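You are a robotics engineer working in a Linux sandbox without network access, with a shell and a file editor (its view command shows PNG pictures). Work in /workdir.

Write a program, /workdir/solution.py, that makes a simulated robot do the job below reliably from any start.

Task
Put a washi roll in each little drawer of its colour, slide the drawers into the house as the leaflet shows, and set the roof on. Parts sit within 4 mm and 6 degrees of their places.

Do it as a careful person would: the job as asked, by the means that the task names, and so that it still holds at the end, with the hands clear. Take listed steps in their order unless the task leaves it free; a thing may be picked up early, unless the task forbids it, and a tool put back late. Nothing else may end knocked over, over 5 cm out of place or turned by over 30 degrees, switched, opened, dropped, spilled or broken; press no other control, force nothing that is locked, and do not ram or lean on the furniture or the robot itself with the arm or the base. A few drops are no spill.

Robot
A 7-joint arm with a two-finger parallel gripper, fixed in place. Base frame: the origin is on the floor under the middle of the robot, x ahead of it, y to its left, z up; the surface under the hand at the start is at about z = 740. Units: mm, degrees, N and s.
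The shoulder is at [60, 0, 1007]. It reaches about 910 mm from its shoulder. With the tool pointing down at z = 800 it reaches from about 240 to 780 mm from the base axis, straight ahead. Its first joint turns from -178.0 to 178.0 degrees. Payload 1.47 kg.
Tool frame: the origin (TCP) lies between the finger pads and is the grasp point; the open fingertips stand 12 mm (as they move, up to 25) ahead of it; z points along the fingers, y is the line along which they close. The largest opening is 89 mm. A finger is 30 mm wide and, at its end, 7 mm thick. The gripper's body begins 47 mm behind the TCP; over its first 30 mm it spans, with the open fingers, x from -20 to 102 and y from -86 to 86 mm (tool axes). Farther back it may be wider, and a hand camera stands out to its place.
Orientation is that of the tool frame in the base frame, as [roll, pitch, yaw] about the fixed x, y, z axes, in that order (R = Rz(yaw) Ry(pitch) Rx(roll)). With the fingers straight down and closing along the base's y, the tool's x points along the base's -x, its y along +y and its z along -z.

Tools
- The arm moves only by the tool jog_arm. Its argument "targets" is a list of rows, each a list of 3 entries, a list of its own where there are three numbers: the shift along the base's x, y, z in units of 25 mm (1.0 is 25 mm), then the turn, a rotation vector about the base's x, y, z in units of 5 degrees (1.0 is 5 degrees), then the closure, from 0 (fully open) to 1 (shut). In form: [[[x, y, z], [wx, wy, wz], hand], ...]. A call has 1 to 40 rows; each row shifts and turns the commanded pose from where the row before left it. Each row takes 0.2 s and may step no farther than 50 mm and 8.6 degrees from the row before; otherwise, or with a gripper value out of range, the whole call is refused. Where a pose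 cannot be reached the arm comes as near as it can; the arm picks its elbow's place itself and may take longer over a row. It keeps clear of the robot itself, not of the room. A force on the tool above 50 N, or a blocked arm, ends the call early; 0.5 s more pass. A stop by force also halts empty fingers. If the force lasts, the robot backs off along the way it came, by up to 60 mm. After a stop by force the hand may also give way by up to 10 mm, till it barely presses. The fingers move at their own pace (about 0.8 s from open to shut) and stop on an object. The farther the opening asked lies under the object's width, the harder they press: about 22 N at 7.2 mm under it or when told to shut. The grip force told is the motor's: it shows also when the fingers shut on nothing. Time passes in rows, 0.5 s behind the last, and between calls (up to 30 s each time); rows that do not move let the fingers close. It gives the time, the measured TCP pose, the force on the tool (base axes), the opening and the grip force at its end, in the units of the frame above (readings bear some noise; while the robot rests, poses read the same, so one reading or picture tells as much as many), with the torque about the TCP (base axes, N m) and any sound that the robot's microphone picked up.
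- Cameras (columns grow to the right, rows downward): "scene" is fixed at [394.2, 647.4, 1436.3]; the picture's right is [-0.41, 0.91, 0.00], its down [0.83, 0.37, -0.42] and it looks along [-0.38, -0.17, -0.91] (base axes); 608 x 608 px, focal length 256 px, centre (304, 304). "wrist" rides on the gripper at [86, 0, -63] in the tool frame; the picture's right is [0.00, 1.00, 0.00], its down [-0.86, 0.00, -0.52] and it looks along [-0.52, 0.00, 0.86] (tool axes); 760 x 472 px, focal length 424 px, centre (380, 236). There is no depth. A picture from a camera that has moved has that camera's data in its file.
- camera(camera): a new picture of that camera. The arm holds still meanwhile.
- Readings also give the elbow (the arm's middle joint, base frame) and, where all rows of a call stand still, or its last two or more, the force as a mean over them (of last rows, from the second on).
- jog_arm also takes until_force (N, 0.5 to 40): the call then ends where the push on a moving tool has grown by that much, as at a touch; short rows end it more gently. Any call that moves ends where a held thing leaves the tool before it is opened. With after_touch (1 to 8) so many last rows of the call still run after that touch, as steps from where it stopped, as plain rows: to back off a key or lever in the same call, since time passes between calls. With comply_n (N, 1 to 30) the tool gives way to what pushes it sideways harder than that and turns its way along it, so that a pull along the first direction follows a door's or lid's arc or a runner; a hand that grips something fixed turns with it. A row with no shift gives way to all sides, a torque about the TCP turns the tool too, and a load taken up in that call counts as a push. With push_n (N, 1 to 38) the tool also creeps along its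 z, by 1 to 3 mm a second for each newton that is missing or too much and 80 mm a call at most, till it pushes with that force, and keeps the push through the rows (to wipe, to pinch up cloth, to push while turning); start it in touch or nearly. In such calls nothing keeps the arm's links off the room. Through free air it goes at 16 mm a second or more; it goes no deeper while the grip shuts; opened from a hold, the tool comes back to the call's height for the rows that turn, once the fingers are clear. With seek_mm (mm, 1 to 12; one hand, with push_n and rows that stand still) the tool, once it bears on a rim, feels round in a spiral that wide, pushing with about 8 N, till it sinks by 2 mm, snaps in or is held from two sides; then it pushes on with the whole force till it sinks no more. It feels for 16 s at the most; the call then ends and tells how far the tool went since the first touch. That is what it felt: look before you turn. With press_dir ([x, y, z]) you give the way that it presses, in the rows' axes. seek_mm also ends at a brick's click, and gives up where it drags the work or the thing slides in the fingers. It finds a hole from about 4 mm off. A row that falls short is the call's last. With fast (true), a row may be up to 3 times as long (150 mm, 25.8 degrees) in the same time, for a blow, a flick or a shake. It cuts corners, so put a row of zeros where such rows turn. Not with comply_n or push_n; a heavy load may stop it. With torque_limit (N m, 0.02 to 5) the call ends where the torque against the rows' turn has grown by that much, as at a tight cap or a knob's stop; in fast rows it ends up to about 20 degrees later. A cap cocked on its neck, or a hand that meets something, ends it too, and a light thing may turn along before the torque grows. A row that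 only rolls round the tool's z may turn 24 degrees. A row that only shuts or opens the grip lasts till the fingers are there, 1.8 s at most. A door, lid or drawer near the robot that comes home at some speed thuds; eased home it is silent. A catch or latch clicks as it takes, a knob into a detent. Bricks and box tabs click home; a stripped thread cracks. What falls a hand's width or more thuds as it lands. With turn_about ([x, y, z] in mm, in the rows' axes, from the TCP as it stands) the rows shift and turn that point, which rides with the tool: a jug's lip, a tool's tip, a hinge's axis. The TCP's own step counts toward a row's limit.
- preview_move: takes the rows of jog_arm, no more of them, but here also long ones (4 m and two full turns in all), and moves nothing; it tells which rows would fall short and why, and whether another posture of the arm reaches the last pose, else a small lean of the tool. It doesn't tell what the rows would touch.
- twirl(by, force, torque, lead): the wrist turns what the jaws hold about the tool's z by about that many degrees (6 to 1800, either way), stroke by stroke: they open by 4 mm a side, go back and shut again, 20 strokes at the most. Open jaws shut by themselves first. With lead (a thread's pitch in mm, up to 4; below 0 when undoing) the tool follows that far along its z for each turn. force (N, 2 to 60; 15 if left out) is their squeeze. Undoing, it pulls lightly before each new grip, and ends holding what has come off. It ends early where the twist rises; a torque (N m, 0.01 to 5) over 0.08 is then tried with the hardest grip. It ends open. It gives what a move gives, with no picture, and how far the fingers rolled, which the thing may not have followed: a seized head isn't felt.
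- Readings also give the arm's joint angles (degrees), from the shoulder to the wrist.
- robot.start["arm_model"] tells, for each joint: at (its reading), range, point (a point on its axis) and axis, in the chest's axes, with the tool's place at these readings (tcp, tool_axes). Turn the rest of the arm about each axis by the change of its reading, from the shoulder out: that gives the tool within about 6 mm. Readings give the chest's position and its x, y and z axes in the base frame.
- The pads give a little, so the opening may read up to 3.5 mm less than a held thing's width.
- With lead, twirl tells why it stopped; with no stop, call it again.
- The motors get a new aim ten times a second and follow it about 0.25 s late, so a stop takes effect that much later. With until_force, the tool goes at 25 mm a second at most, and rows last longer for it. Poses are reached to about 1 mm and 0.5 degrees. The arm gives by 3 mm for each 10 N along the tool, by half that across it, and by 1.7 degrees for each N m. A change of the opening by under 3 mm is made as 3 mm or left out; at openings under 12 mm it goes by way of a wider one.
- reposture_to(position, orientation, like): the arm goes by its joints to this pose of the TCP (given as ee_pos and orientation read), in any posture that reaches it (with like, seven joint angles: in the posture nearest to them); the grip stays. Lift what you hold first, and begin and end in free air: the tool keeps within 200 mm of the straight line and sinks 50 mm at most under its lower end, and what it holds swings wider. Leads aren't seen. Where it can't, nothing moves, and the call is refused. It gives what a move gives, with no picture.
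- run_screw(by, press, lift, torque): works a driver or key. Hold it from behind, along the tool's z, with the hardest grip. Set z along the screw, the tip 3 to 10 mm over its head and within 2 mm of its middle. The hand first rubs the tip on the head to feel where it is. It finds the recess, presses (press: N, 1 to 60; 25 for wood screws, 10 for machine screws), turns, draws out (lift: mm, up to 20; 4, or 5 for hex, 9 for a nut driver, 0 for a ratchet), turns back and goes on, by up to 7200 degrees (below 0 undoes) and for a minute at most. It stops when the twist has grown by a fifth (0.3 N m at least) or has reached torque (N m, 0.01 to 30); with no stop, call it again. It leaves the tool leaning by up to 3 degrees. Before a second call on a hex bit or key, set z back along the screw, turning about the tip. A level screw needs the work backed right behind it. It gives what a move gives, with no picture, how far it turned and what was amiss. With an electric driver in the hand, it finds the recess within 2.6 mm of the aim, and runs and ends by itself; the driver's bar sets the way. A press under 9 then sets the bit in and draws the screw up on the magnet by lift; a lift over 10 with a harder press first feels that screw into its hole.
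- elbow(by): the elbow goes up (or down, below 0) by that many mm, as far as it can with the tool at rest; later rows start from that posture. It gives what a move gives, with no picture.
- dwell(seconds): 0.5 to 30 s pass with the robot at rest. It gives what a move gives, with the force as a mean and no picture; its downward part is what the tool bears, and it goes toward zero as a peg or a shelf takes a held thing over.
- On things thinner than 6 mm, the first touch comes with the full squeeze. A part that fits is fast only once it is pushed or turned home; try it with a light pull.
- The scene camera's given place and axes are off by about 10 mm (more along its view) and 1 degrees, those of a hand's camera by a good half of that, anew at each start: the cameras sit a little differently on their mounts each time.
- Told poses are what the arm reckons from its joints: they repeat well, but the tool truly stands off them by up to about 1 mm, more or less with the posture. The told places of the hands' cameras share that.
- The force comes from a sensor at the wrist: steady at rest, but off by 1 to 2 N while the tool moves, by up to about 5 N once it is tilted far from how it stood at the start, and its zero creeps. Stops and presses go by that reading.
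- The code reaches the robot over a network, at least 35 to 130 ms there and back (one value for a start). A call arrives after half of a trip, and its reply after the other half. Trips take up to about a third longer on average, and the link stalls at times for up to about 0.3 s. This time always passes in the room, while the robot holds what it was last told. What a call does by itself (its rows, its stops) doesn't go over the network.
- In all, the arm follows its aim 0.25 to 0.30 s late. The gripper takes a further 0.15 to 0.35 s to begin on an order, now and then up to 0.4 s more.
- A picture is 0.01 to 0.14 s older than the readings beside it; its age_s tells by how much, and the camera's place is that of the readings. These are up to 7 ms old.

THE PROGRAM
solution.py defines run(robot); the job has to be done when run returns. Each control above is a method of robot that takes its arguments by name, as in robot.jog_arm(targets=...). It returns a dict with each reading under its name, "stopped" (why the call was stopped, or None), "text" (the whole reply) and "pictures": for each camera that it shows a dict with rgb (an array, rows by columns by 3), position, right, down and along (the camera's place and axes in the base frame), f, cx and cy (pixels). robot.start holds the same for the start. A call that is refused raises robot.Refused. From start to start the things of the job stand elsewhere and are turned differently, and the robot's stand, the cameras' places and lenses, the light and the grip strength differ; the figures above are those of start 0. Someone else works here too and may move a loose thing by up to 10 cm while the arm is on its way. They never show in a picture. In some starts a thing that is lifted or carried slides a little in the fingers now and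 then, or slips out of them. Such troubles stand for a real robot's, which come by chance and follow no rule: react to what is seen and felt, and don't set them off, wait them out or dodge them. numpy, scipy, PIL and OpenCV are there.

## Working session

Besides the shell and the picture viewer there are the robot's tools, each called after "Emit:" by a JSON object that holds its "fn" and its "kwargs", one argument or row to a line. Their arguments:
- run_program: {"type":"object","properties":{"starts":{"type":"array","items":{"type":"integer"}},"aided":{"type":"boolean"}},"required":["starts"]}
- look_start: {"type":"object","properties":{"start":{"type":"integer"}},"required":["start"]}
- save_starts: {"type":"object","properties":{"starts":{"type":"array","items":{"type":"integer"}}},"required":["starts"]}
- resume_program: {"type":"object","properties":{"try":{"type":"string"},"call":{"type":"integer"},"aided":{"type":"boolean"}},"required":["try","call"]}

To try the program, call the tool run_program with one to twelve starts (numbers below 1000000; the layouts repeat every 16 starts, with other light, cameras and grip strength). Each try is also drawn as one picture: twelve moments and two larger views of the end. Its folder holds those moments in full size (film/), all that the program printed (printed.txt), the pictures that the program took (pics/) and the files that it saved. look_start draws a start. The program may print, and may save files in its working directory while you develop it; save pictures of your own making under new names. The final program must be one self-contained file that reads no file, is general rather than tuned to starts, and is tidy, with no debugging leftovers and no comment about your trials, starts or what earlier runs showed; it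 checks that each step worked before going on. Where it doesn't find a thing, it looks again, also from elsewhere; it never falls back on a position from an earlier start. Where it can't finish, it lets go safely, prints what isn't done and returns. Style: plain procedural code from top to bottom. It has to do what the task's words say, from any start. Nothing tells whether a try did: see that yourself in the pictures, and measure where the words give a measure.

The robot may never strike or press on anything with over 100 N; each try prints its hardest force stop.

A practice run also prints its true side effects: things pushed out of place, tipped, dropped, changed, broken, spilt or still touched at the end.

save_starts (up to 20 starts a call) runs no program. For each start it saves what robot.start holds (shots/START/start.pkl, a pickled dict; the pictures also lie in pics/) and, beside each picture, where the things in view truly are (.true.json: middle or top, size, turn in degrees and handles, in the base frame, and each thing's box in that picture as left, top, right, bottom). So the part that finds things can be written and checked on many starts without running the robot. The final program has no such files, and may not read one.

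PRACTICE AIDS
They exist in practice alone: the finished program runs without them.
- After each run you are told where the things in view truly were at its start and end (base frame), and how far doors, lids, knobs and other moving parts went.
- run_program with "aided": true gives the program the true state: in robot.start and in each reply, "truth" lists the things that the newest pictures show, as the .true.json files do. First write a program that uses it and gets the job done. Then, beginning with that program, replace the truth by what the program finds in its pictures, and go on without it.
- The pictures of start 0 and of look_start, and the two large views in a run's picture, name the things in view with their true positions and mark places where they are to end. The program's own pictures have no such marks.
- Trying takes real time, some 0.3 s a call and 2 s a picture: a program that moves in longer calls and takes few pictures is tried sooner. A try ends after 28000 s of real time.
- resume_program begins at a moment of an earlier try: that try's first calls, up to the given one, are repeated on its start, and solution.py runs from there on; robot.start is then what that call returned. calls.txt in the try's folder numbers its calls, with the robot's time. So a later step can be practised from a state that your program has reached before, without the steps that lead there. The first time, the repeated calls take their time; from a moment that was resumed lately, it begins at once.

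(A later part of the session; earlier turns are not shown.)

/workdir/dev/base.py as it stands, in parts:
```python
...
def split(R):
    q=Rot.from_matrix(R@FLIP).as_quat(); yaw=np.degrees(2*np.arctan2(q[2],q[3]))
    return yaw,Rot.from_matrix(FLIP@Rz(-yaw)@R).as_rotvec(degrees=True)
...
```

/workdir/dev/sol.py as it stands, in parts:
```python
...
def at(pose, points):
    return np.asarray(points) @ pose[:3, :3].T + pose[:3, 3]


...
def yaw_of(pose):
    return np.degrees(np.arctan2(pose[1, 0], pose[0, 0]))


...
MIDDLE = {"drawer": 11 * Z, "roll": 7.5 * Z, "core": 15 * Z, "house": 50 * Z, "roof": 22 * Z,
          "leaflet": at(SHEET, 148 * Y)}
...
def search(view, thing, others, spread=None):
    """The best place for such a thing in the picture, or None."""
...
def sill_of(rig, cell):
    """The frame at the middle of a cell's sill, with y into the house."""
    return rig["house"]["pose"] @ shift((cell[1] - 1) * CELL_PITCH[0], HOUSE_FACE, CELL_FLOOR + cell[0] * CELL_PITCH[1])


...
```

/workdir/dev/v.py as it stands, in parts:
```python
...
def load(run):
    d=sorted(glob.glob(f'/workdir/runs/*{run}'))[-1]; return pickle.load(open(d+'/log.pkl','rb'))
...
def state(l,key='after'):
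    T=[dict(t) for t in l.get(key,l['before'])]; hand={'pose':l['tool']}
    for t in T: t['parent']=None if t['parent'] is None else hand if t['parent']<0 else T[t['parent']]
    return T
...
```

Emit:
{"fn": "run_program", "kwargs": {
  "starts": [108,109,110,111,112,113,114,115]
}}

```text
start 108: the program ran to its end; ended at 2658 s after 2506 calls; force stops 0; side effects: none; picture: runs/039_start108/film.png
truly, at the start (base frame, mm): drawer house middle [198.0, 451.0, 789.0], turned 48.0 degrees; teal matchbox tray middle [-262.0, 290.0, 756.0], turned 10.0 degrees; teal washi roll middle [555.0, 497.0, 753.0], turned 92.0 degrees; yellow washi roll middle [328.0, 609.0, 752.0], turned 150.0 degrees; pink washi roll middle [323.0, 464.0, 753.0], turned 78.0 degrees; yellow matchbox tray middle [-290.0, 384.0, 756.0], turned -11.0 degrees; yellow washi roll middle [314.0, 533.0, 753.0], turned -88.0 degrees; pink washi roll middle [513.0, 303.0, 752.0], turned 84.0 degrees; teal matchbox tray middle [-20.0, 548.0, 757.0], turned 68.0 degrees; teal washi roll middle [529.0, 396.0, 753.0], turned 105.0 degrees; pink washi roll middle [454.0, 334.0, 753.0], turned -95.0 degrees; teal matchbox tray middle [2.0, 352.0, 756.0], turned -3.0 degrees; teal washi roll middle [568.0, 327.0, 753.0], turned 86.0 degrees; yellow washi roll middle [581.0, 443.0, 753.0], turned -107.0 degrees; card roof middle [457.0, 605.0, 772.0], turned -141.0 degrees; drawer house leaflet middle [148.0, 751.0, 873.0], turned -2.0 degrees
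truly, at the end (base frame, mm): drawer house middle [178.0, 476.0, 789.0], turned 44.0 degrees; yellow matchbox tray middle [-112.0, 306.0, 757.0], turned 45.0 degrees; yellow washi roll middle [-115.0, 309.0, 755.0], turned -23.0 degrees; pink matchbox tray middle [158.0, 431.0, 815.0], turned 46.0 degrees; card roof middle [457.0, 605.0, 772.0], turned -141.0 degrees; drawer house parts board middle [-144.0, 449.0, 743.0], turned 1.0 degrees; drawer house leaflet middle [148.0, 751.0, 873.0], turned -2.0 degrees
truly, parts that move: carton front wall turns from 90 (shut) to 0 (open) degrees: 0 at the start, 0 to 0 on the way, 0 at the end
[42] Trouble: the teal roll slipped out of the fingers.
[59] Trouble: the pink roll slipped out of the fingers.
[69] Trouble: the teal roll isn't where it was.
[99] Trouble: the yellow drawer can't be taken as it lies.
[144] Trouble: the pink drawer isn't in its cell.
[185] Trouble: the pink drawer can't be found.
[216] Trouble: the pink drawer can't be found.
[247] Trouble: the pink drawer can't be found.
[278] Trouble: the pink drawer can't be found.
[309] Trouble: the pink drawer can't be found.
[340] Trouble: the pink drawer can't be found.
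[371] Trouble: the pink drawer can't be found.
[402] Trouble: the pink drawer can't be found.
[433] Trouble: the pink drawer can't be found.
[464] Trouble: the pink drawer can't be found.
[495] Trouble: the pink drawer can't be found.
[526] Trouble: the pink drawer can't be found.
[557] Trouble: the pink drawer can't be found.
[588] Trouble: the pink drawer can't be found.
[619] Trouble: the pink drawer can't be found.
[650] Trouble: the pink drawer can't be found.
[681] Trouble: the pink drawer can't be found.
[712] Trouble: the pink drawer can't be found.
[743] Trouble: the pink drawer can't be found.
[774] Trouble: the pink drawer can't be found.
Not done: 0 drawers lack their rolls, 2 aren't in the house, and the roof isn't on.
pictures 774 real 2194

start 109: the program ran to its end; ended at 2561 s after 2252 calls; force stops 0; side effects: none; picture: runs/039_start109/film.png
truly, at the start (base frame, mm): drawer house middle [186.0, 488.0, 789.0], turned 59.0 degrees; teal matchbox tray middle [-211.0, 408.0, 756.0], turned -21.0 degrees; teal washi roll middle [405.0, 503.0, 753.0], turned 105.0 degrees; yellow matchbox tray middle [-32.0, 315.0, 757.0], turned 48.0 degrees; yellow washi roll middle [566.0, 289.0, 751.0], turned -150.0 degrees; pink matchbox tray middle [-50.0, 551.0, 757.0], turned 3.0 degrees; pink washi roll middle [403.0, 291.0, 751.0], turned 153.0 degrees; yellow matchbox tray middle [-130.0, 356.0, 757.0], turned -172.0 degrees; yellow washi roll middle [342.0, 406.0, 753.0], turned -60.0 degrees; pink matchbox tray middle [-130.0, 547.0, 757.0], turned 3.0 degrees; pink washi roll middle [585.0, 375.0, 753.0], turned -61.0 degrees; teal matchbox tray middle [28.0, 521.0, 757.0], turned -55.0 degrees; teal washi roll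 middle [346.0, 341.0, 753.0], turned 161.0 degrees; pink matchbox tray middle [-45.0, 457.0, 757.0], turned 3.0 degrees; pink washi roll middle [609.0, 448.0, 753.0], turned -106.0 degrees; teal matchbox tray middle [30.0, 406.0, 757.0], turned -97.0 degrees
truly, at the end (base frame, mm): drawer house middle [154.0, 506.0, 789.0], turned 75.0 degrees; teal matchbox tray middle [-211.0, 408.0, 756.0], turned -21.0 degrees; teal washi roll middle [225.0, 553.0, 762.0], turned -41.0 degrees; yellow washi roll middle [-137.0, 443.0, 755.0], turned -31.0 degrees; yellow matchbox tray middle [-130.0, 356.0, 757.0], turned -172.0 degrees; pink matchbox tray middle [-130.0, 547.0, 757.0], turned 3.0 degrees; teal matchbox tray middle [223.0, 553.0, 767.0], turned 136.0 degrees; pink washi roll middle [-134.0, 553.0, 755.0], turned -5.0 degrees; teal washi roll middle [-209.0, 414.0, 755.0], turned 150.0 degrees; yellow matchbox tray middle [-138.0, 437.0, 757.0], turned -4.0 degrees; yellow washi roll middle [-129.0, 351.0, 755.0], turned 37.0 degrees; card roof middle [518.0, 597.0, 772.0], turned 107.0 degrees; drawer house parts board middle [-65.0, 456.0, 743.0], turned 3.0 degrees
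[37] Trouble: the pink roll slipped out of the fingers.
[41] Trouble: the pink roll isn't where it was.
[69] Trouble: the yellow roll slipped out of the fingers.
[118] Trouble: the teal drawer isn't in its cell.
STOP 123 6: the force on the tool changed by [-0.7, 0.0, 0.0] approach:1404 <genexpr>:1444
[123] Trouble: the drawer can't be brought before its cell.
[168] Trouble: the teal drawer can't be found.
[197] Trouble: the teal drawer can't be found.
[226] Trouble: the teal drawer can't be found.
[255] Trouble: the teal drawer can't be found.
[284] Trouble: the teal drawer can't be found.
[313] Trouble: the teal drawer can't be found.
[342] Trouble: the teal drawer can't be found.
[371] Trouble: the teal drawer can't be found.
[400] Trouble: the teal drawer can't be found.
[429] Trouble: the teal drawer can't be found.
[458] Trouble: the teal drawer can't be found.
[487] Trouble: the teal drawer can't be found.
[516] Trouble: the teal drawer can't be found.
[545] Trouble: the teal drawer can't be found.
[574] Trouble: the teal drawer can't be found.
[603] Trouble: the teal drawer can't be found.
[632] Trouble: the teal drawer can't be found.
[661] Trouble: the teal drawer can't be found.
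[690] Trouble: the teal drawer can't be found.
[719] Trouble: the teal drawer can't be found.
Not done: 0 drawers lack their rolls, 5 aren't in the house, and the roof isn't on.
pictures 719 real 2101

start 110: the program ran to its end; ended at 1018 s after 588 calls; force stops 0; side effects: none; picture: runs/039_start110/film.png
truly, at the start (base frame, mm): drawer house middle [200.0, 473.0, 789.0], turned 168.0 degrees; teal washi roll middle [578.0, 319.0, 753.0], turned 30.0 degrees; yellow matchbox tray middle [-39.0, 510.0, 757.0], turned -173.0 degrees; yellow washi roll middle [478.0, 288.0, 751.0], turned 178.0 degrees; pink matchbox tray middle [-120.0, 543.0, 757.0], turned 0.0 degrees; pink washi roll middle [505.0, 573.0, 753.0], turned -45.0 degrees; yellow washi roll middle [354.0, 423.0, 753.0], turned -33.0 degrees; pink washi roll middle [362.0, 345.0, 753.0], turned 78.0 degrees; teal matchbox tray middle [-17.0, 600.0, 757.0], turned -70.0 degrees; teal washi roll middle [583.0, 430.0, 753.0], turned -116.0 degrees; pink washi roll middle [559.0, 497.0, 753.0], turned 154.0 degrees; teal washi roll middle [420.0, 389.0, 753.0], turned -162.0 degrees; yellow washi roll middle [337.0, 291.0, 752.0], turned 170.0 degrees; card roof middle [389.0, 564.0, 772.0], turned -142.0 degrees
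truly, at the end (base frame, mm): drawer house middle [200.0, 468.0, 789.0], turned 168.0 degrees; teal matchbox tray middle [202.0, 475.0, 815.0], turned 168.0 degrees; yellow matchbox tray middle [201.0, 474.0, 765.0], turned 168.0 degrees; pink matchbox tray middle [201.0, 474.0, 790.0], turned 168.0 degrees; yellow matchbox tray middle [246.0, 465.0, 790.0], turned 169.0 degrees; pink matchbox tray middle [245.0, 466.0, 815.0], turned 168.0 degrees; teal matchbox tray middle [246.0, 466.0, 765.0], turned 168.0 degrees; pink matchbox tray middle [157.0, 484.0, 765.0], turned 168.0 degrees; teal matchbox tray middle [157.0, 483.0, 790.0], turned 168.0 degrees; yellow matchbox tray middle [157.0, 483.0, 815.0], turned 168.0 degrees; card roof middle [199.0, 467.0, 856.0], turned 168.0 degrees; drawer house leaflet middle [171.0, 774.0, 873.0], turned -4.0 degrees; drawer house parts board middle [456.0, 446.0, 743.0], turned -1.0 degrees; drawer house parts board middle [-140.0, 448.0, 743.0], turned 0.0 degrees
truly, parts that move: carton front wall turns from 90 (shut) to 0 (open) degrees: 0 at the start, 0 to 0 on the way, 0 at the end
Done: the drawers are filled and in the house, and the roof is on.
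pictures 157 real 886

start 111: the program ran to its end; ended at 2135 s after 1916 calls; force stops 0; side effects: none; picture: runs/039_start111/film.png
truly, at the start (base frame, mm): drawer house middle [434.0, 486.0, 789.0], turned 178.0 degrees; teal matchbox tray middle [84.0, 542.0, 756.0], turned 29.0 degrees; teal washi roll middle [731.0, 110.0, 753.0], turned -34.0 degrees; yellow matchbox tray middle [289.0, 520.0, 757.0], turned -140.0 degrees; yellow washi roll middle [630.0, 48.0, 753.0], turned 31.0 degrees; pink matchbox tray middle [298.0, 681.0, 757.0], turned -45.0 degrees; pink washi roll middle [710.0, 177.0, 753.0], turned -48.0 degrees; yellow matchbox tray middle [82.0, 677.0, 757.0], turned -133.0 degrees; yellow washi roll middle [522.0, 182.0, 753.0], turned -119.0 degrees; pink matchbox tray middle [241.0, 737.0, 757.0], turned -45.0 degrees; pink washi roll middle [640.0, 363.0, 753.0], turned -145.0 degrees; teal matchbox tray middle [376.0, 633.0, 757.0], turned 177.0 degrees; teal washi roll middle [534.0, 319.0, 751.0], turned 124.0 degrees; pink matchbox tray middle [231.0, 613.0, 757.0], turned -45.0 degrees; pink washi roll middle [579.0, 279.0, 753.0], turned 123.0 degrees; teal matchbox tray middle [198.0, 490.0, 757.0], turned 116.0 degrees
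truly, at the end (base frame, mm): drawer house middle [528.0, 242.0, 789.0], turned 169.0 degrees; teal matchbox tray middle [84.0, 542.0, 756.0], turned 29.0 degrees; teal washi roll middle [81.0, 545.0, 755.0], turned 39.0 degrees; yellow matchbox tray middle [529.0, 248.0, 765.0], turned 168.0 degrees; yellow washi roll middle [86.0, 674.0, 755.0], turned 119.0 degrees; pink matchbox tray middle [298.0, 681.0, 757.0], turned -45.0 degrees; pink washi roll middle [245.0, 742.0, 755.0], turned -3.0 degrees; yellow matchbox tray middle [82.0, 677.0, 757.0], turned -133.0 degrees; pink matchbox tray middle [241.0, 737.0, 757.0], turned -45.0 degrees; pink washi roll middle [302.0, 684.0, 755.0], turned -108.0 degrees; teal matchbox tray middle [376.0, 633.0, 757.0], turned 177.0 degrees; teal washi roll middle [376.0, 627.0, 755.0], turned 116.0 degrees; pink matchbox tray middle [486.0, 266.0, 765.0], turned 170.0 degrees; teal matchbox tray middle [198.0, 490.0, 757.0], turned 116.0 degrees; teal washi roll middle [193.0, 487.0, 755.0], turned -46.0 degrees; yellow matchbox tray middle [174.0, 670.0, 757.0], turned -45.0 degrees
[90] Trouble: the pink drawer isn't in its cell.
[94] Trouble: the pink drawer doesn't sit right in the fingers.
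[129] Trouble: the pink drawer can't be found.
[162] Trouble: the pink drawer can't be found.
[195] Trouble: the pink drawer can't be found.
[228] Trouble: the pink drawer can't be found.
[261] Trouble: the pink drawer can't be found.
[294] Trouble: the pink drawer can't be found.
[327] Trouble: the pink drawer can't be found.
[360] Trouble: the pink drawer can't be found.
[393] Trouble: the pink drawer can't be found.
[426] Trouble: the pink drawer can't be found.
[459] Trouble: the pink drawer can't be found.
[492] Trouble: the pink drawer can't be found.
[525] Trouble: the pink drawer can't be found.
[558] Trouble: the pink drawer can't be found.
[591] Trouble: the pink drawer can't be found.
[624] Trouble: the pink drawer can't be found.
Not done: 0 drawers lack their rolls, 8 aren't in the house, and the roof isn't on.
pictures 624 real 1673

start 112: the program ran to its end; ended at 2461 s after 1943 calls; force stops 0; side effects: none; picture: runs/039_start112/film.png
truly, at the start (base frame, mm): drawer house middle [172.0, 600.0, 789.0], turned -29.0 degrees; teal matchbox tray middle [-209.0, 467.0, 757.0], turned 111.0 degrees; teal washi roll middle [476.0, 493.0, 753.0], turned 105.0 degrees; yellow matchbox tray middle [-4.0, 496.0, 757.0], turned 176.0 degrees; yellow washi roll middle [432.0, 406.0, 751.0], turned 91.0 degrees; pink matchbox tray middle [-97.0, 646.0, 757.0], turned -1.0 degrees; pink washi roll middle [530.0, 625.0, 753.0], turned -95.0 degrees; yellow matchbox tray middle [-248.0, 543.0, 757.0], turned 79.0 degrees; yellow washi roll middle [367.0, 595.0, 753.0], turned 124.0 degrees; pink matchbox tray middle [-177.0, 647.0, 757.0], turned -1.0 degrees; pink washi roll middle [562.0, 441.0, 753.0], turned -111.0 degrees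; teal matchbox tray middle [-118.0, 448.0, 757.0], turned -83.0 degrees; teal washi roll middle [538.0, 492.0, 753.0], turned -170.0 degrees; pink matchbox tray middle [-98.0, 551.0, 757.0], turned -1.0 degrees; pink washi roll middle [495.0, 403.0, 751.0], turned -106.0 degrees; teal matchbox tray middle [-16.0, 403.0, 757.0], turned 107.0 degrees
truly, at the end (base frame, mm): drawer house middle [87.0, 398.0, 769.0], turned -174.0 degrees; teal matchbox tray middle [-209.0, 467.0, 757.0], turned 111.0 degrees; teal washi roll middle [-111.0, 443.0, 755.0], turned 161.0 degrees; yellow matchbox tray middle [85.0, 421.0, 776.0], turned -174.0 degrees; yellow washi roll middle [-179.0, 557.0, 755.0], turned 148.0 degrees; pink matchbox tray middle [-97.0, 646.0, 757.0], turned -1.0 degrees; pink washi roll middle [-177.0, 653.0, 755.0], turned -47.0 degrees; yellow matchbox tray middle [-248.0, 543.0, 757.0], turned 79.0 degrees; pink matchbox tray middle [-177.0, 647.0, 757.0], turned -1.0 degrees; pink washi roll middle [-96.0, 650.0, 755.0], turned -93.0 degrees; teal matchbox tray middle [-117.0, 442.0, 757.0], turned -84.0 degrees; teal washi roll middle [-215.0, 465.0, 755.0], turned -109.0 degrees; pink matchbox tray middle [-98.0, 551.0, 757.0], turned -1.0 degrees; pink washi roll middle [-98.0, 556.0, 755.0], turned -60.0 degrees; teal matchbox tray middle [-105.0, 506.0, 770.0], turned -161.0 degrees; teal washi roll middle [-98.0, 496.0, 761.0], turned -120.0 degrees
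[27] Trouble: the yellow roll isn't where it was.
[99] Trouble: the teal drawer isn't in its cell.
[138] Trouble: the house can't be found.
[197] Trouble: the house can't be found.
[226] Trouble: the house can't be found.
[255] Trouble: the house can't be found.
[284] Trouble: the house can't be found.
[313] Trouble: the house can't be found.
[342] Trouble: the house can't be found.
[371] Trouble: the house can't be found.
[400] Trouble: the house can't be found.
[429] Trouble: the house can't be found.
[458] Trouble: the house can't be found.
[487] Trouble: the house can't be found.
[516] Trouble: the house can't be found.
[545] Trouble: the house can't be found.
[574] Trouble: the house can't be found.
[603] Trouble: the house can't be found.
[632] Trouble: the house can't be found.
Not done: 0 drawers lack their rolls, 8 aren't in the house, and the roof isn't on.
pictures 632 real 2222

start 113: the program ran to its end; ended at 1028 s after 608 calls; force stops 0; side effects: none; picture: runs/039_start113/film.png
truly, at the start (base frame, mm): drawer house middle [147.0, 558.0, 789.0], turned -45.0 degrees; teal washi roll middle [392.0, 468.0, 753.0], turned -66.0 degrees; yellow matchbox tray middle [10.0, 494.0, 757.0], turned -65.0 degrees; yellow washi roll middle [504.0, 544.0, 753.0], turned -35.0 degrees; pink matchbox tray middle [-92.0, 601.0, 757.0], turned 43.0 degrees; pink washi roll middle [369.0, 561.0, 753.0], turned -96.0 degrees; pink washi roll middle [342.0, 361.0, 753.0], turned 167.0 degrees; teal matchbox tray middle [-9.0, 658.0, 757.0], turned 93.0 degrees; pink matchbox tray middle [-79.0, 504.0, 757.0], turned 9.0 degrees; pink washi roll middle [568.0, 345.0, 751.0], turned 161.0 degrees; teal matchbox tray middle [3.0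, 383.0, 757.0], turned -42.0 degrees; teal washi roll middle [486.0, 359.0, 753.0], turned 111.0 degrees; card roof middle [496.0, 624.0, 772.0], turned 14.0 degrees; drawer house parts board middle [-106.0, 522.0, 743.0], turned 1.0 degrees
truly, at the end (base frame, mm): drawer house middle [153.0, 566.0, 789.0], turned -44.0 degrees; teal matchbox tray middle [149.0, 561.0, 815.0], turned -44.0 degrees; yellow matchbox tray middle [148.0, 560.0, 765.0], turned -44.0 degrees; pink matchbox tray middle [148.0, 560.0, 790.0], turned -44.0 degrees; yellow matchbox tray middle [181.0, 530.0, 815.0], turned -44.0 degrees; pink matchbox tray middle [116.0, 592.0, 815.0], turned -44.0 degrees; teal matchbox tray middle [181.0, 530.0, 790.0], turned -44.0 degrees; pink matchbox tray middle [180.0, 529.0, 765.0], turned -44.0 degrees; teal matchbox tray middle [117.0, 592.0, 765.0], turned -44.0 degrees; yellow matchbox tray middle [116.0, 592.0, 790.0], turned -44.0 degrees; card roof middle [154.0, 565.0, 856.0], turned 136.0 degrees; drawer house parts board middle [-106.0, 522.0, 743.0], turned 1.0 degrees; drawer house leaflet middle [180.0, 798.0, 873.0], turned 0.0 degrees
truly, parts that move: carton front wall turns from 90 (shut) to 0 (open) degrees: 0 at the start, 0 to 0 on the way, 0 at the end
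[131] Trouble: something is in the way of the teal drawer.
Done: the drawers are filled and in the house, and the roof is on.
pictures 161 real 897

start 114: the program ran to its end; ended at 1081 s after 622 calls; force stops 0; side effects: none; picture: runs/039_start114/film.png
truly, at the start (base frame, mm): drawer house middle [163.0, 504.0, 789.0], turned -112.0 degrees; teal washi roll middle [360.0, 386.0, 752.0], turned 33.0 degrees; yellow matchbox tray middle [51.0, 496.0, 757.0], turned 117.0 degrees; yellow washi roll middle [422.0, 553.0, 753.0], turned 89.0 degrees; pink matchbox tray middle [-71.0, 600.0, 757.0], turned 0.0 degrees; pink washi roll middle [540.0, 532.0, 753.0], turned -5.0 degrees; yellow washi roll middle [628.0, 585.0, 753.0], turned 121.0 degrees; pink matchbox tray middle [-151.0, 600.0, 757.0], turned 0.0 degrees; pink washi roll middle [629.0, 366.0, 753.0], turned 49.0 degrees; teal washi roll middle [488.0, 425.0, 753.0], turned 8.0 degrees; pink matchbox tray middle [-71.0, 505.0, 757.0], turned 0.0 degrees; pink washi roll middle [386.0, 463.0, 753.0], turned -31.0 degrees; teal matchbox tray middle [1.0, 393.0, 757.0], turned -152.0 degrees; teal washi roll middle [368.0, 588.0, 753.0], turned -1.0 degrees; yellow matchbox tray middle [-151.0, 505.0, 757.0], turned 0.0 degrees; yellow washi roll middle [625.0, 453.0, 753.0], turned -103.0 degrees
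truly, at the end (base frame, mm): drawer house middle [167.0, 501.0, 789.0], turned -112.0 degrees; teal matchbox tray middle [161.0, 504.0, 815.0], turned -112.0 degrees; yellow matchbox tray middle [145.0, 462.0, 815.0], turned -112.0 degrees; pink matchbox tray middle [160.0, 504.0, 790.0], turned -111.0 degrees; yellow matchbox tray middle [161.0, 504.0, 765.0], turned -112.0 degrees; pink matchbox tray middle [177.0, 546.0, 815.0], turned -112.0 degrees; teal matchbox tray middle [144.0, 462.0, 790.0], turned -112.0 degrees; pink matchbox tray middle [144.0, 462.0, 765.0], turned -112.0 degrees; teal matchbox tray middle [178.0, 546.0, 765.0], turned -112.0 degrees; yellow matchbox tray middle [177.0, 546.0, 790.0], turned -112.0 degrees; card roof middle [167.0, 501.0, 856.0], turned 68.0 degrees; drawer house parts board middle [-91.0, 506.0, 743.0], turned 0.0 degrees; drawer house leaflet middle [174.0, 796.0, 873.0], turned 0.0 degrees
truly, parts that move: carton front wall turns from 90 (shut) to 0 (open) degrees: 0 at the start, 0 to 0 on the way, 0 at the end
Done: the drawers are filled and in the house, and the roof is on.
pictures 167 real 936

start 115: the program ran to its end; ended at 1147 s after 690 calls; force stops 0; side effects: none; picture: runs/039_start115/film.png
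truly, at the start (base frame, mm): drawer house middle [110.0, 574.0, 789.0], turned -78.0 degrees; teal matchbox tray middle [-247.0, 415.0, 757.0], turned -45.0 degrees; teal washi roll middle [319.0, 417.0, 753.0], turned 90.0 degrees; yellow matchbox tray middle [-26.0, 602.0, 757.0], turned 72.0 degrees; yellow washi roll middle [311.0, 549.0, 751.0], turned -143.0 degrees; pink matchbox tray middle [-126.0, 636.0, 757.0], turned -94.0 degrees; pink washi roll middle [588.0, 615.0, 753.0], turned 117.0 degrees; yellow matchbox tray middle [-156.0, 452.0, 757.0], turned 164.0 degrees; yellow washi roll middle [377.0, 410.0, 753.0], turned -124.0 degrees; pink matchbox tray middle [-225.0, 639.0, 757.0], turned -35.0 degrees; pink washi roll middle [568.0, 485.0, 753.0], turned 9.0 degrees; teal matchbox tray middle [6.0, 699.0, 756.0], turned 134.0 degrees; teal washi roll middle [337.0, 614.0, 753.0], turned 93.0 degrees; pink matchbox tray middle [-116.0, 564.0, 757.0], turned 1.0 degrees; pink washi roll middle [587.0, 423.0, 753.0], turned -77.0 degrees; teal matchbox tray middle [-35.0, 415.0, 757.0], turned 75.0 degrees
truly, at the end (base frame, mm): drawer house middle [121.0, 577.0, 789.0], turned -74.0 degrees; teal matchbox tray middle [126.0, 532.0, 790.0], turned -74.0 degrees; yellow matchbox tray middle [103.0, 618.0, 790.0], turned -74.0 degrees; pink matchbox tray middle [115.0, 575.0, 790.0], turned -74.0 degrees; yellow matchbox tray middle [115.0, 575.0, 765.0], turned -74.0 degrees; pink matchbox tray middle [102.0, 618.0, 815.0], turned -74.0 degrees; teal matchbox tray middle [115.0, 575.0, 815.0], turned -74.0 degrees; pink matchbox tray middle [126.0, 532.0, 765.0], turned -75.0 degrees; teal matchbox tray middle [102.0, 619.0, 765.0],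 turned -74.0 degrees; yellow matchbox tray middle [127.0, 532.0, 815.0], turned -74.0 degrees; card roof middle [121.0, 576.0, 856.0], turned -74.0 degrees; drawer house parts board middle [-136.0, 564.0, 743.0], turned 1.0 degrees; drawer house leaflet middle [167.0, 885.0, 873.0], turned 4.0 degrees
[44] Trouble: the pink roll slipped out of the fingers.
[49] Trouble: the pink roll slipped out of the fingers.
[61] Trouble: the teal roll doesn't sit right in the fingers.
Done: the drawers are filled and in the house, and the roof is on.
pictures 185 real 1047
```

```bash
cd /workdir/dev; for s in 108 109 111 112; do echo == $s; n=$(grep -n "stands_out.*None" ../runs/039_start$s/trace.txt | head -1 | cut -d: -f1); sed -n "$((n-11)),$((n+6))p" ../runs/039_start$s/trace.txt | cut -c1-200; done; cat m2.txt | wc -l; grep -h "FAIL\|CRASH\|rror\|None" m2.txt
```

```text
== 108
135 straighten 50 False [ -6. -19.  64.] [41. 19. 31.]
138-139 house_stands True 8 [192.7 457.1 739.7] 49.3
   (2, 2, 8) dz 0.00 err [ 0.3  0.4 -0.4] [-0.1 -0.1  0.2] f [-0.3 -0.3  0. ]
   (2, 0, 8) dz -0.60 err [ 0.   0.3 -0.6] [-0.1 -0.1  0.2] f [-0.3 -0.1  0.1]
   (2, 0, 8) dz -1.20 err [ 0.2  0.2 -1. ] [ 0.1 -0.2  0.2] f [-0.6 -0.3  1.4]
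   (13, 0, 0) dz -1.32 err [ 0.1 -0.1 -2.1] [-0.1  0.   0.2] f [-0.2 -0.4  0.2]
   (20.0,) dz -1.31 err [ 0.3 -0.1 -1.8] [-0.1 -0.   0.5] f [-0.4 -1.1  0.3]
   (20.0,) dz -1.47 err [ 0.7 -0.2 -1.8] [-0.1 -0.1  2.3] f [-0.4 -1.1  0. ]
140-143 enter True [183.5 466.3 739.7] 45.1
135-143 slide_in pink (2, 0)
143-144 house_stands True 25 [183.3 466.6 739.6] 45.1
144-144 stands_out (2, 0) None
144-144 lose pink drawer [180. 408. 802.]
149-149 lose pink drawer [181. 383. 753.]
148-149 house_stands True 8 [180.9 473.7 739.7] 42.5
   (2, 2, 8) dz 0.00 err [ 0.6 -0.4 -0.1] [-0.  -0.1 -0.3] f [-0.4 -0.3 -0.1]
   (2, 0, 8) dz -0.60 err [ 0.1 -0.5 -0.7] [ 0.1 -0.1 -0.3] f [-0.3 -0.9  0.6]
   (13, 0, 0) dz -1.07 err [ 1.1 -0.5 -1.3] [ 0.1 -0.2 -0.2] f [ 0.1 -0.2  0.3]
== 109
108-109 house_stands True 25 [182.3 490.6 741.5] 59.8
109-109 stands_out (0, 1) 0.5
112-113 house_stands True 8 [182.2 490.7 741.4] 59.9
   (2, 2, 8) dz 0.00 err [-0.3  0.  -0.7] [-0.3  0.1 -0.1] f [-0.1 -0.1  0. ]
   (2, 0, 8) dz -0.60 err [ 0.4 -0.4 -0.8] [-0.1  0.  -0. ] f [-0.5 -0.1  1.7]
   (13, 0, 0) dz -1.21 err [-0.   1.1 -0.8] [ 0.2 -0.2 -0.1] f [-0.  -0.1  0.1]
   (20.0,) dz -1.38 err [-0.2  0.4 -0.8] [ 0.2 -0.2 -0.8] f [-0.1 -1.   0.2]
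   (20.0,) dz -1.62 err [-0.5  0.6 -1.3] [ 0.2 -0.1 -3.4] f [ 0.5 -0.1  0. ]
114-117 enter True [167.7 497.  741.7] 65.4
109-117 slide_in teal (1, 2)
117-118 house_stands True 25 [167.6 496.9 741.1] 65.4
118-118 stands_out (1, 2) None
118-118 lose teal drawer [222. 519. 779.]
119 straighten 50 False [-65. -11. 135.] [47. 19. 31.]
123-123 lose teal drawer [228. 507. 745.]
122-123 house_stands True 8 [167.  497.3 741.6] 65.3
123-125 put_down pink drawer
130-130 lose teal drawer [228. 508. 742.]
== 111
80-81 house_stands True 25 [403.6 453.5 738.7] -163.1
81-81 stands_out (0, 1) 1.0
84-85 house_stands True 8 [403.9 453.3 738.6] -163.1
   (2, 2, 8) dz 0.00 err [ 0.   0.5 -0.2] [ 0.1  0.  -0.1] f [ 0.2 -0.1 -0. ]
   (2, 0, 8) dz -0.60 err [ 0.1  0.1 -0.2] [ 0.3  0.  -0. ] f [-0.4 -0.   1.2]
   (13, 0, 0) dz -0.64 err [ 0.1  0.2 -1.9] [0.1 0.  0. ] f [0.1 0.2 0.2]
   (20.0,) dz -1.22 err [ 0.5  1.  -2.1] [-0.1 -0.  -0.8] f [ 0.2  0.1 -0.8]
   (20.0,) dz -1.76 err [ 0.1  0.  -2.2] [-0.1  0.  -3.4] f [ 0.1 -0.4  0.2]
86-89 enter True [407.4 444.7 738.8] -158.3
81-89 slide_in pink (0, 2)
89-90 house_stands True 25 [407.7 444.8 738.4] -158.2
90-90 stands_out (0, 2) None
90-90 lose pink drawer [354. 461. 750.]
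96-96 lose pink drawer [484. 252. 779.]
94-96 put_down pink drawer
97-97 lose house [408. 445. 739.]
100-100 lose roof [752. 296. 742.]
== 112
90-90 stands_out (0, 1) 2.0
93-94 house_stands True 8 [173.3 603.3 740.8] -28.2
   (2, 2, 8) dz 0.00 err [ 0.4  0.4 -0.7] [ 0.2 -0.  -0.3] f [ 0.1 -0.1  0. ]
   (2, 0, 8) dz -0.60 err [-0.1 -0.2 -0.6] [ 0.2 -0.  -0.4] f [ 0.2 -0.5  0.2]
   (2, 0, 8) dz -1.20 err [ 0.5  0.1 -1. ] [ 0.4 -0.  -0.3] f [-0.4 -0.7  1.6]
   (13, 0, 0) dz -1.36 err [-0.1  0.3 -1.4] [-0.  -0.2 -0.2] f [ 0.4 -0.6  2.3]
   (20.0,) dz -0.53 err [ 1.   0.  -1.1] [-0.2 -0.3  2.2] f [ 0.6 -1.2  3. ]
   (20.0,) dz -0.10 err [ 0.4  0.2 -0.6] [-0.3 -0.2  4. ] f [ 0.1 -0.2  0.4]
95-98 enter True [178.4 610.  740.9] -32.5
90-98 slide_in teal (0, 0)
98-99 house_stands True 25 [178.2 609.9 740.7] -32.5
99-99 stands_out (0, 0) None
99-99 lose teal drawer [124. 607. 754.]
105 straighten 50 False [ 38. -19.  35.] [53. 19. 31.]
109-109 lose house [178. 610. 741.]
108-109 house_stands False 8 None
110-110 lose pink drawer [-98. 557. 747.]
112-112 lose teal drawer [-114.  448.  746.]
60
```

```bash
cd /workdir/dev; cat > q5.py <<'E'
from v import *
import re
for run in sys.argv[1:]:
    L=load(run); tr=open(sorted(glob.glob(f'/workdir/runs/*{run}'))[-1]+'/trace.txt').read().split('\n'); out=[]
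    for n,line in enumerate(tr):
        m=re.match(r'(\d+)-(\d+) enter (\w+)',line)
        if not m: continue
        nxt=next((x for x in tr[n:] if 'slide_in' in x),None)
        if nxt is None: continue
        cell=tuple(map(int,re.search(r'\((\d), (\d)\)',nxt).groups())); ds=[]
        for i in range(int(m[1]),int(m[2])):
            T=state(L[i],'before'); d=[t for t in T if t['kind']=='drawer' and t['parent'] is not None and 'kind' not in t['parent']][0]
            h=state(L[i+1],'before')[1]
            if h['pose'] is None: continue
            P=inv(sill_of({'house':h},cell))@d['pose']; ds.append(f"{at(P,MIDDLE['drawer'])[1]+25:.1f}/{yaw_of(P):.0f}")
        so=next((x.split()[-1] for x in tr[n:n+4] if 'stands_out' in x),'') if m[3]=='True' else 'x'
        out.append(f"{cell[0]}{cell[1]}:{'>'.join(ds)}={so}")
    print(run[-3:],'  '.join(out))
E
python q5.py 039_start{108,109,110,111,112,113,114,115} 038_start96 037_start96 031_start{96,97,98,99,100,101,102,103,104,105,106,107}; python v.py 039_start109 113-117 sc=0.66 nc=3 marks=0
```

```text
108 00:12.2/0>20.3/0=31.0  02:11.3/-1>20.7/-1=31.0  01:12.7/0>19.2/-0=32.5  12:10.3/-1>20.2/-1=30.5  11:13.5/-0>19.6/-0=31.5  10:11.6/1>20.0/1=31.0  20:11.7/0>12.5/2>12.0/4=None  21:9.9/-2>19.1/-1=32.0
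109 00:12.5/0>21.3/0=29.5  02:11.2/-1>19.7/-1=31.0  01:13.1/1>20.8/1=31.5  12:12.1/-1>11.7/-3>11.1/-6=None  11:=x  11:13.0/-0>20.2/-0=31.5
110 00:12.5/0>19.9/0=31.0  01:11.8/-1>19.4/-1=33.0  02:13.9/0>20.0/0=31.5  11:13.4/1>20.1/1=31.0  12:12.7/0>20.0/-0=30.5  10:11.4/1>19.8/1=32.5  20:11.1/0>19.1/0=31.0  22:11.7/-0>19.7/-0=31.5  21:11.3/-0>20.2/-0=30.0
111 01:10.0/1>19.2/1=32.5  02:10.7/-1>14.4/-3>16.2/-5=None
112 01:10.8/-0>19.8/-0=32.5  00:6.4/2>15.5/4>20.0/4=None
113 01:11.9/-0>20.3/-0=31.5  00:13.6/0>20.7/0=30.5  02:11.0/-1>19.8/-1=31.5  12:11.6/-1>20.4/-1=31.5  11:13.5/-1>19.8/-0=32.0  10:13.1/0>20.0/0=32.5  20:12.9/1>20.1/1=31.0  21:13.1/0>20.4/0=31.0  22:13.0/-0>20.5/-0=31.0
114 00:12.0/0>18.4/1=32.0  02:12.7/-0>20.2/-0=31.0  01:12.6/-0>19.6/-0=32.0  11:13.4/-0>20.3/-0=30.5  10:12.8/0>20.2/-0=31.0  12:12.1/-0>19.9/-0=30.0  20:10.6/0>19.0/0=31.0  22:=x  22:12.1/-0>19.9/-0=31.0  21:13.7/0>20.0/0=30.5
115 02:9.8/-1>17.8/-2=33.0  01:12.4/0>20.4/0=32.0  00:12.4/0>19.5/0=30.5  10:12.7/0>19.5/0=31.5  11:13.1/-0>20.0/-1=32.0  12:11.1/-1>20.0/-1=31.0  22:12.0/-0>20.0/-0=31.0  20:13.3/0>21.0/0=30.5  21:12.0/-1>19.8/-0=31.5
t96 00:12.3/0>20.2/0=31.5  02:4.8/-4=x  02:10.4/-1>20.4/-1=31.5  11:12.8/-0>20.3/-0=32.0  12:10.0/-2>20.0/-2=31.0  10:11.4/1>20.3/1=32.5  20:12.0/0>20.2/0=31.5  21:8.9/-2>19.5/-2=31.0  22:12.3/-0>19.7/-0=32.0
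t96 00:7.5/2=x  00:5.6/2=x  00:10.8/1>20.8/1=31.0  02:9.3/-2>19.6/-2=32.5  11:9.3/-2>19.4/-2=33.0  12:7.1/-2=x  12:8.9/-2>19.9/-2=31.5  10:10.7/1>20.2/1=32.5  20:12.4/0>19.9/1=32.0  21:12.1/-0>20.0/-1=31.5  22:11.3/-1>19.5/-1=32.5
t96 01:11.6/-0>19.9/-0=32.5  00:7.0/2=x  00:6.9/2=x  00:10.9/1>21.0/1=30.5  02:10.2/-1>20.3/-1=32.0  11:12.3/-0>20.3/-0=31.5  12:8.5/-2>20.4/-2=31.5  10:12.1/0>19.8/0=33.0  20:=x  20:8.0/2=x  20:10.0/1>20.5/1=31.5  21:14.1/-0>19.4/0=31.5  22:12.4/-0>19.8/-1=31.0
t97 01:13.4/0>20.3/0=31.5  00:13.0/0>20.6/0=30.5  02:12.1/-1>20.1/-1=31.5  12:12.1/-0>20.0/-0=32.0  11:13.6/0>19.9/0=31.5  10:13.5/0>20.5/0=31.5  20:13.0/0>20.4/0=30.5  22:12.9/-0>20.7/-0=30.5  21:12.2/-1>20.1/-1=31.0
t98 00:12.8/0>19.7/0=31.0  02:12.4/-0>20.0/-0=32.0  01:11.3/-0>19.6/-0=32.5  11:12.4/-0>19.6/-0=31.5  10:11.4/0>19.9/0=31.5  12:11.1/-1>20.3/-1=31.0  20:12.2/0>20.3/0=30.5  21:13.6/0>19.8/0=31.0  22:13.3/-0>20.1/-0=31.0
t99 02:11.5/-1>19.5/-1=32.0  01:13.8/-0>20.3/-0=31.5  00:11.6/1>20.2/0=31.0  11:10.6/-1>19.7/-1=31.5  10:12.6/0>19.9/0=31.5  12:12.9/0>19.3/0=31.5  22:11.7/-0>19.5/-0=32.0  20:13.2/0>20.0/0=31.0  21:11.9/-0>19.8/-0=31.0
100 00:10.6/1>20.9/1=30.0  01:12.4/-1>19.3/-0=32.5  02:11.4/-1>20.3/-1=31.0  11:12.5/0>19.4/0=31.5  10:9.7/1>20.4/1=31.0  12:12.8/-0>19.9/-0=31.0  20:12.4/1>20.2/1=31.0  21:12.8/-0>20.0/-0=30.5  22:11.8/-1>20.2/-1=30.5
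101 02:11.8/-0>19.7/-0=32.0  01:10.1/-1>19.8/-1=32.0  00:12.9/-0>19.5/0=31.5  12:9.3/-2>19.6/-2=31.0  11:13.0/0>20.0/0=31.5  10:11.5/1>19.6/1=32.0  21:8.8/-0>19.9/-0=31.5  20:11.7/1>19.7/1=32.0  22:10.4/-1>20.2/-1=31.0
102 01:12.5/0>19.5/0=32.0  00:11.4/0>20.4/0=32.0  02:11.5/-1>20.0/-1=30.5  12:12.2/-0>20.1/-0=30.0  10:11.9/0>19.2/0=31.5  11:13.3/-0>19.7/-0=31.5  21:13.0/-0>19.3/-0=31.5  20:11.8/-0>19.8/-0=31.0  22:12.2/0>19.8/-0=30.5
103 01:12.0/-0>20.1/-0=32.0  02:11.8/-1>20.0/-1=31.5  00:=x  00:11.4/1>19.2/1=31.5  11:12.4/-0>19.9/-0=32.0  10:12.5/0>20.4/0=31.5  12:12.1/-1>20.1/-1=30.5  20:12.5/0>20.2/0=30.5  22:12.3/-0>20.3/-0=31.0  21:10.4/-0>19.4/-0=31.0
104 01:12.9/-0>19.3/-1=33.5  00:12.7/0>19.3/0=32.0  02:12.8/-1>19.8/-1=32.0  12:13.2/-0>19.5/-0=31.0  11:12.6/0>19.4/0=31.5  10:11.4/0>18.9/0=33.0  20:12.4/-0>19.9/-0=31.0  21:13.4/0>19.1/0=31.5  22:10.4/-1>19.6/-1=31.5
105 00:12.0/0>20.2/0=30.5  01:12.5/-1>19.6/-1=32.0  02:11.8/-1>20.3/-1=30.5  11:12.6/0>20.0/0=31.0  12:12.2/0>19.1/-0=31.0  10:12.1/0>20.4/0=31.0  20:11.0/1>19.8/1=31.5  22:13.1/-0>20.4/-0=30.5  21:13.4/-0>20.3/-0=30.0
106 00:12.8/0>20.7/0=31.0  01:12.6/0>20.2/0=32.0  02:12.6/-0>20.4/-0=30.5  12:10.5/-1>18.4/-1=31.0  11:12.9/-0>19.4/-0=32.0  10:11.3/1>19.6/1=33.0  20:12.3/0>19.8/0=32.5  21:13.8/0>19.9/0=31.0  22:12.1/0>19.4/0=32.0
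107 01:12.1/-0>20.2/-0=32.0  00:10.9/1>19.9/1=31.0  02:13.0/-0>19.9/0=31.5  11:13.6/0>19.9/0=31.5  12:12.5/-0>20.0/-0=30.5  10:12.3/0>19.7/0=32.0  20:12.6/0>20.1/0=30.5  22:11.0/-1>20.3/-1=30.0  21:12.9/0>19.9/0=31.0
```

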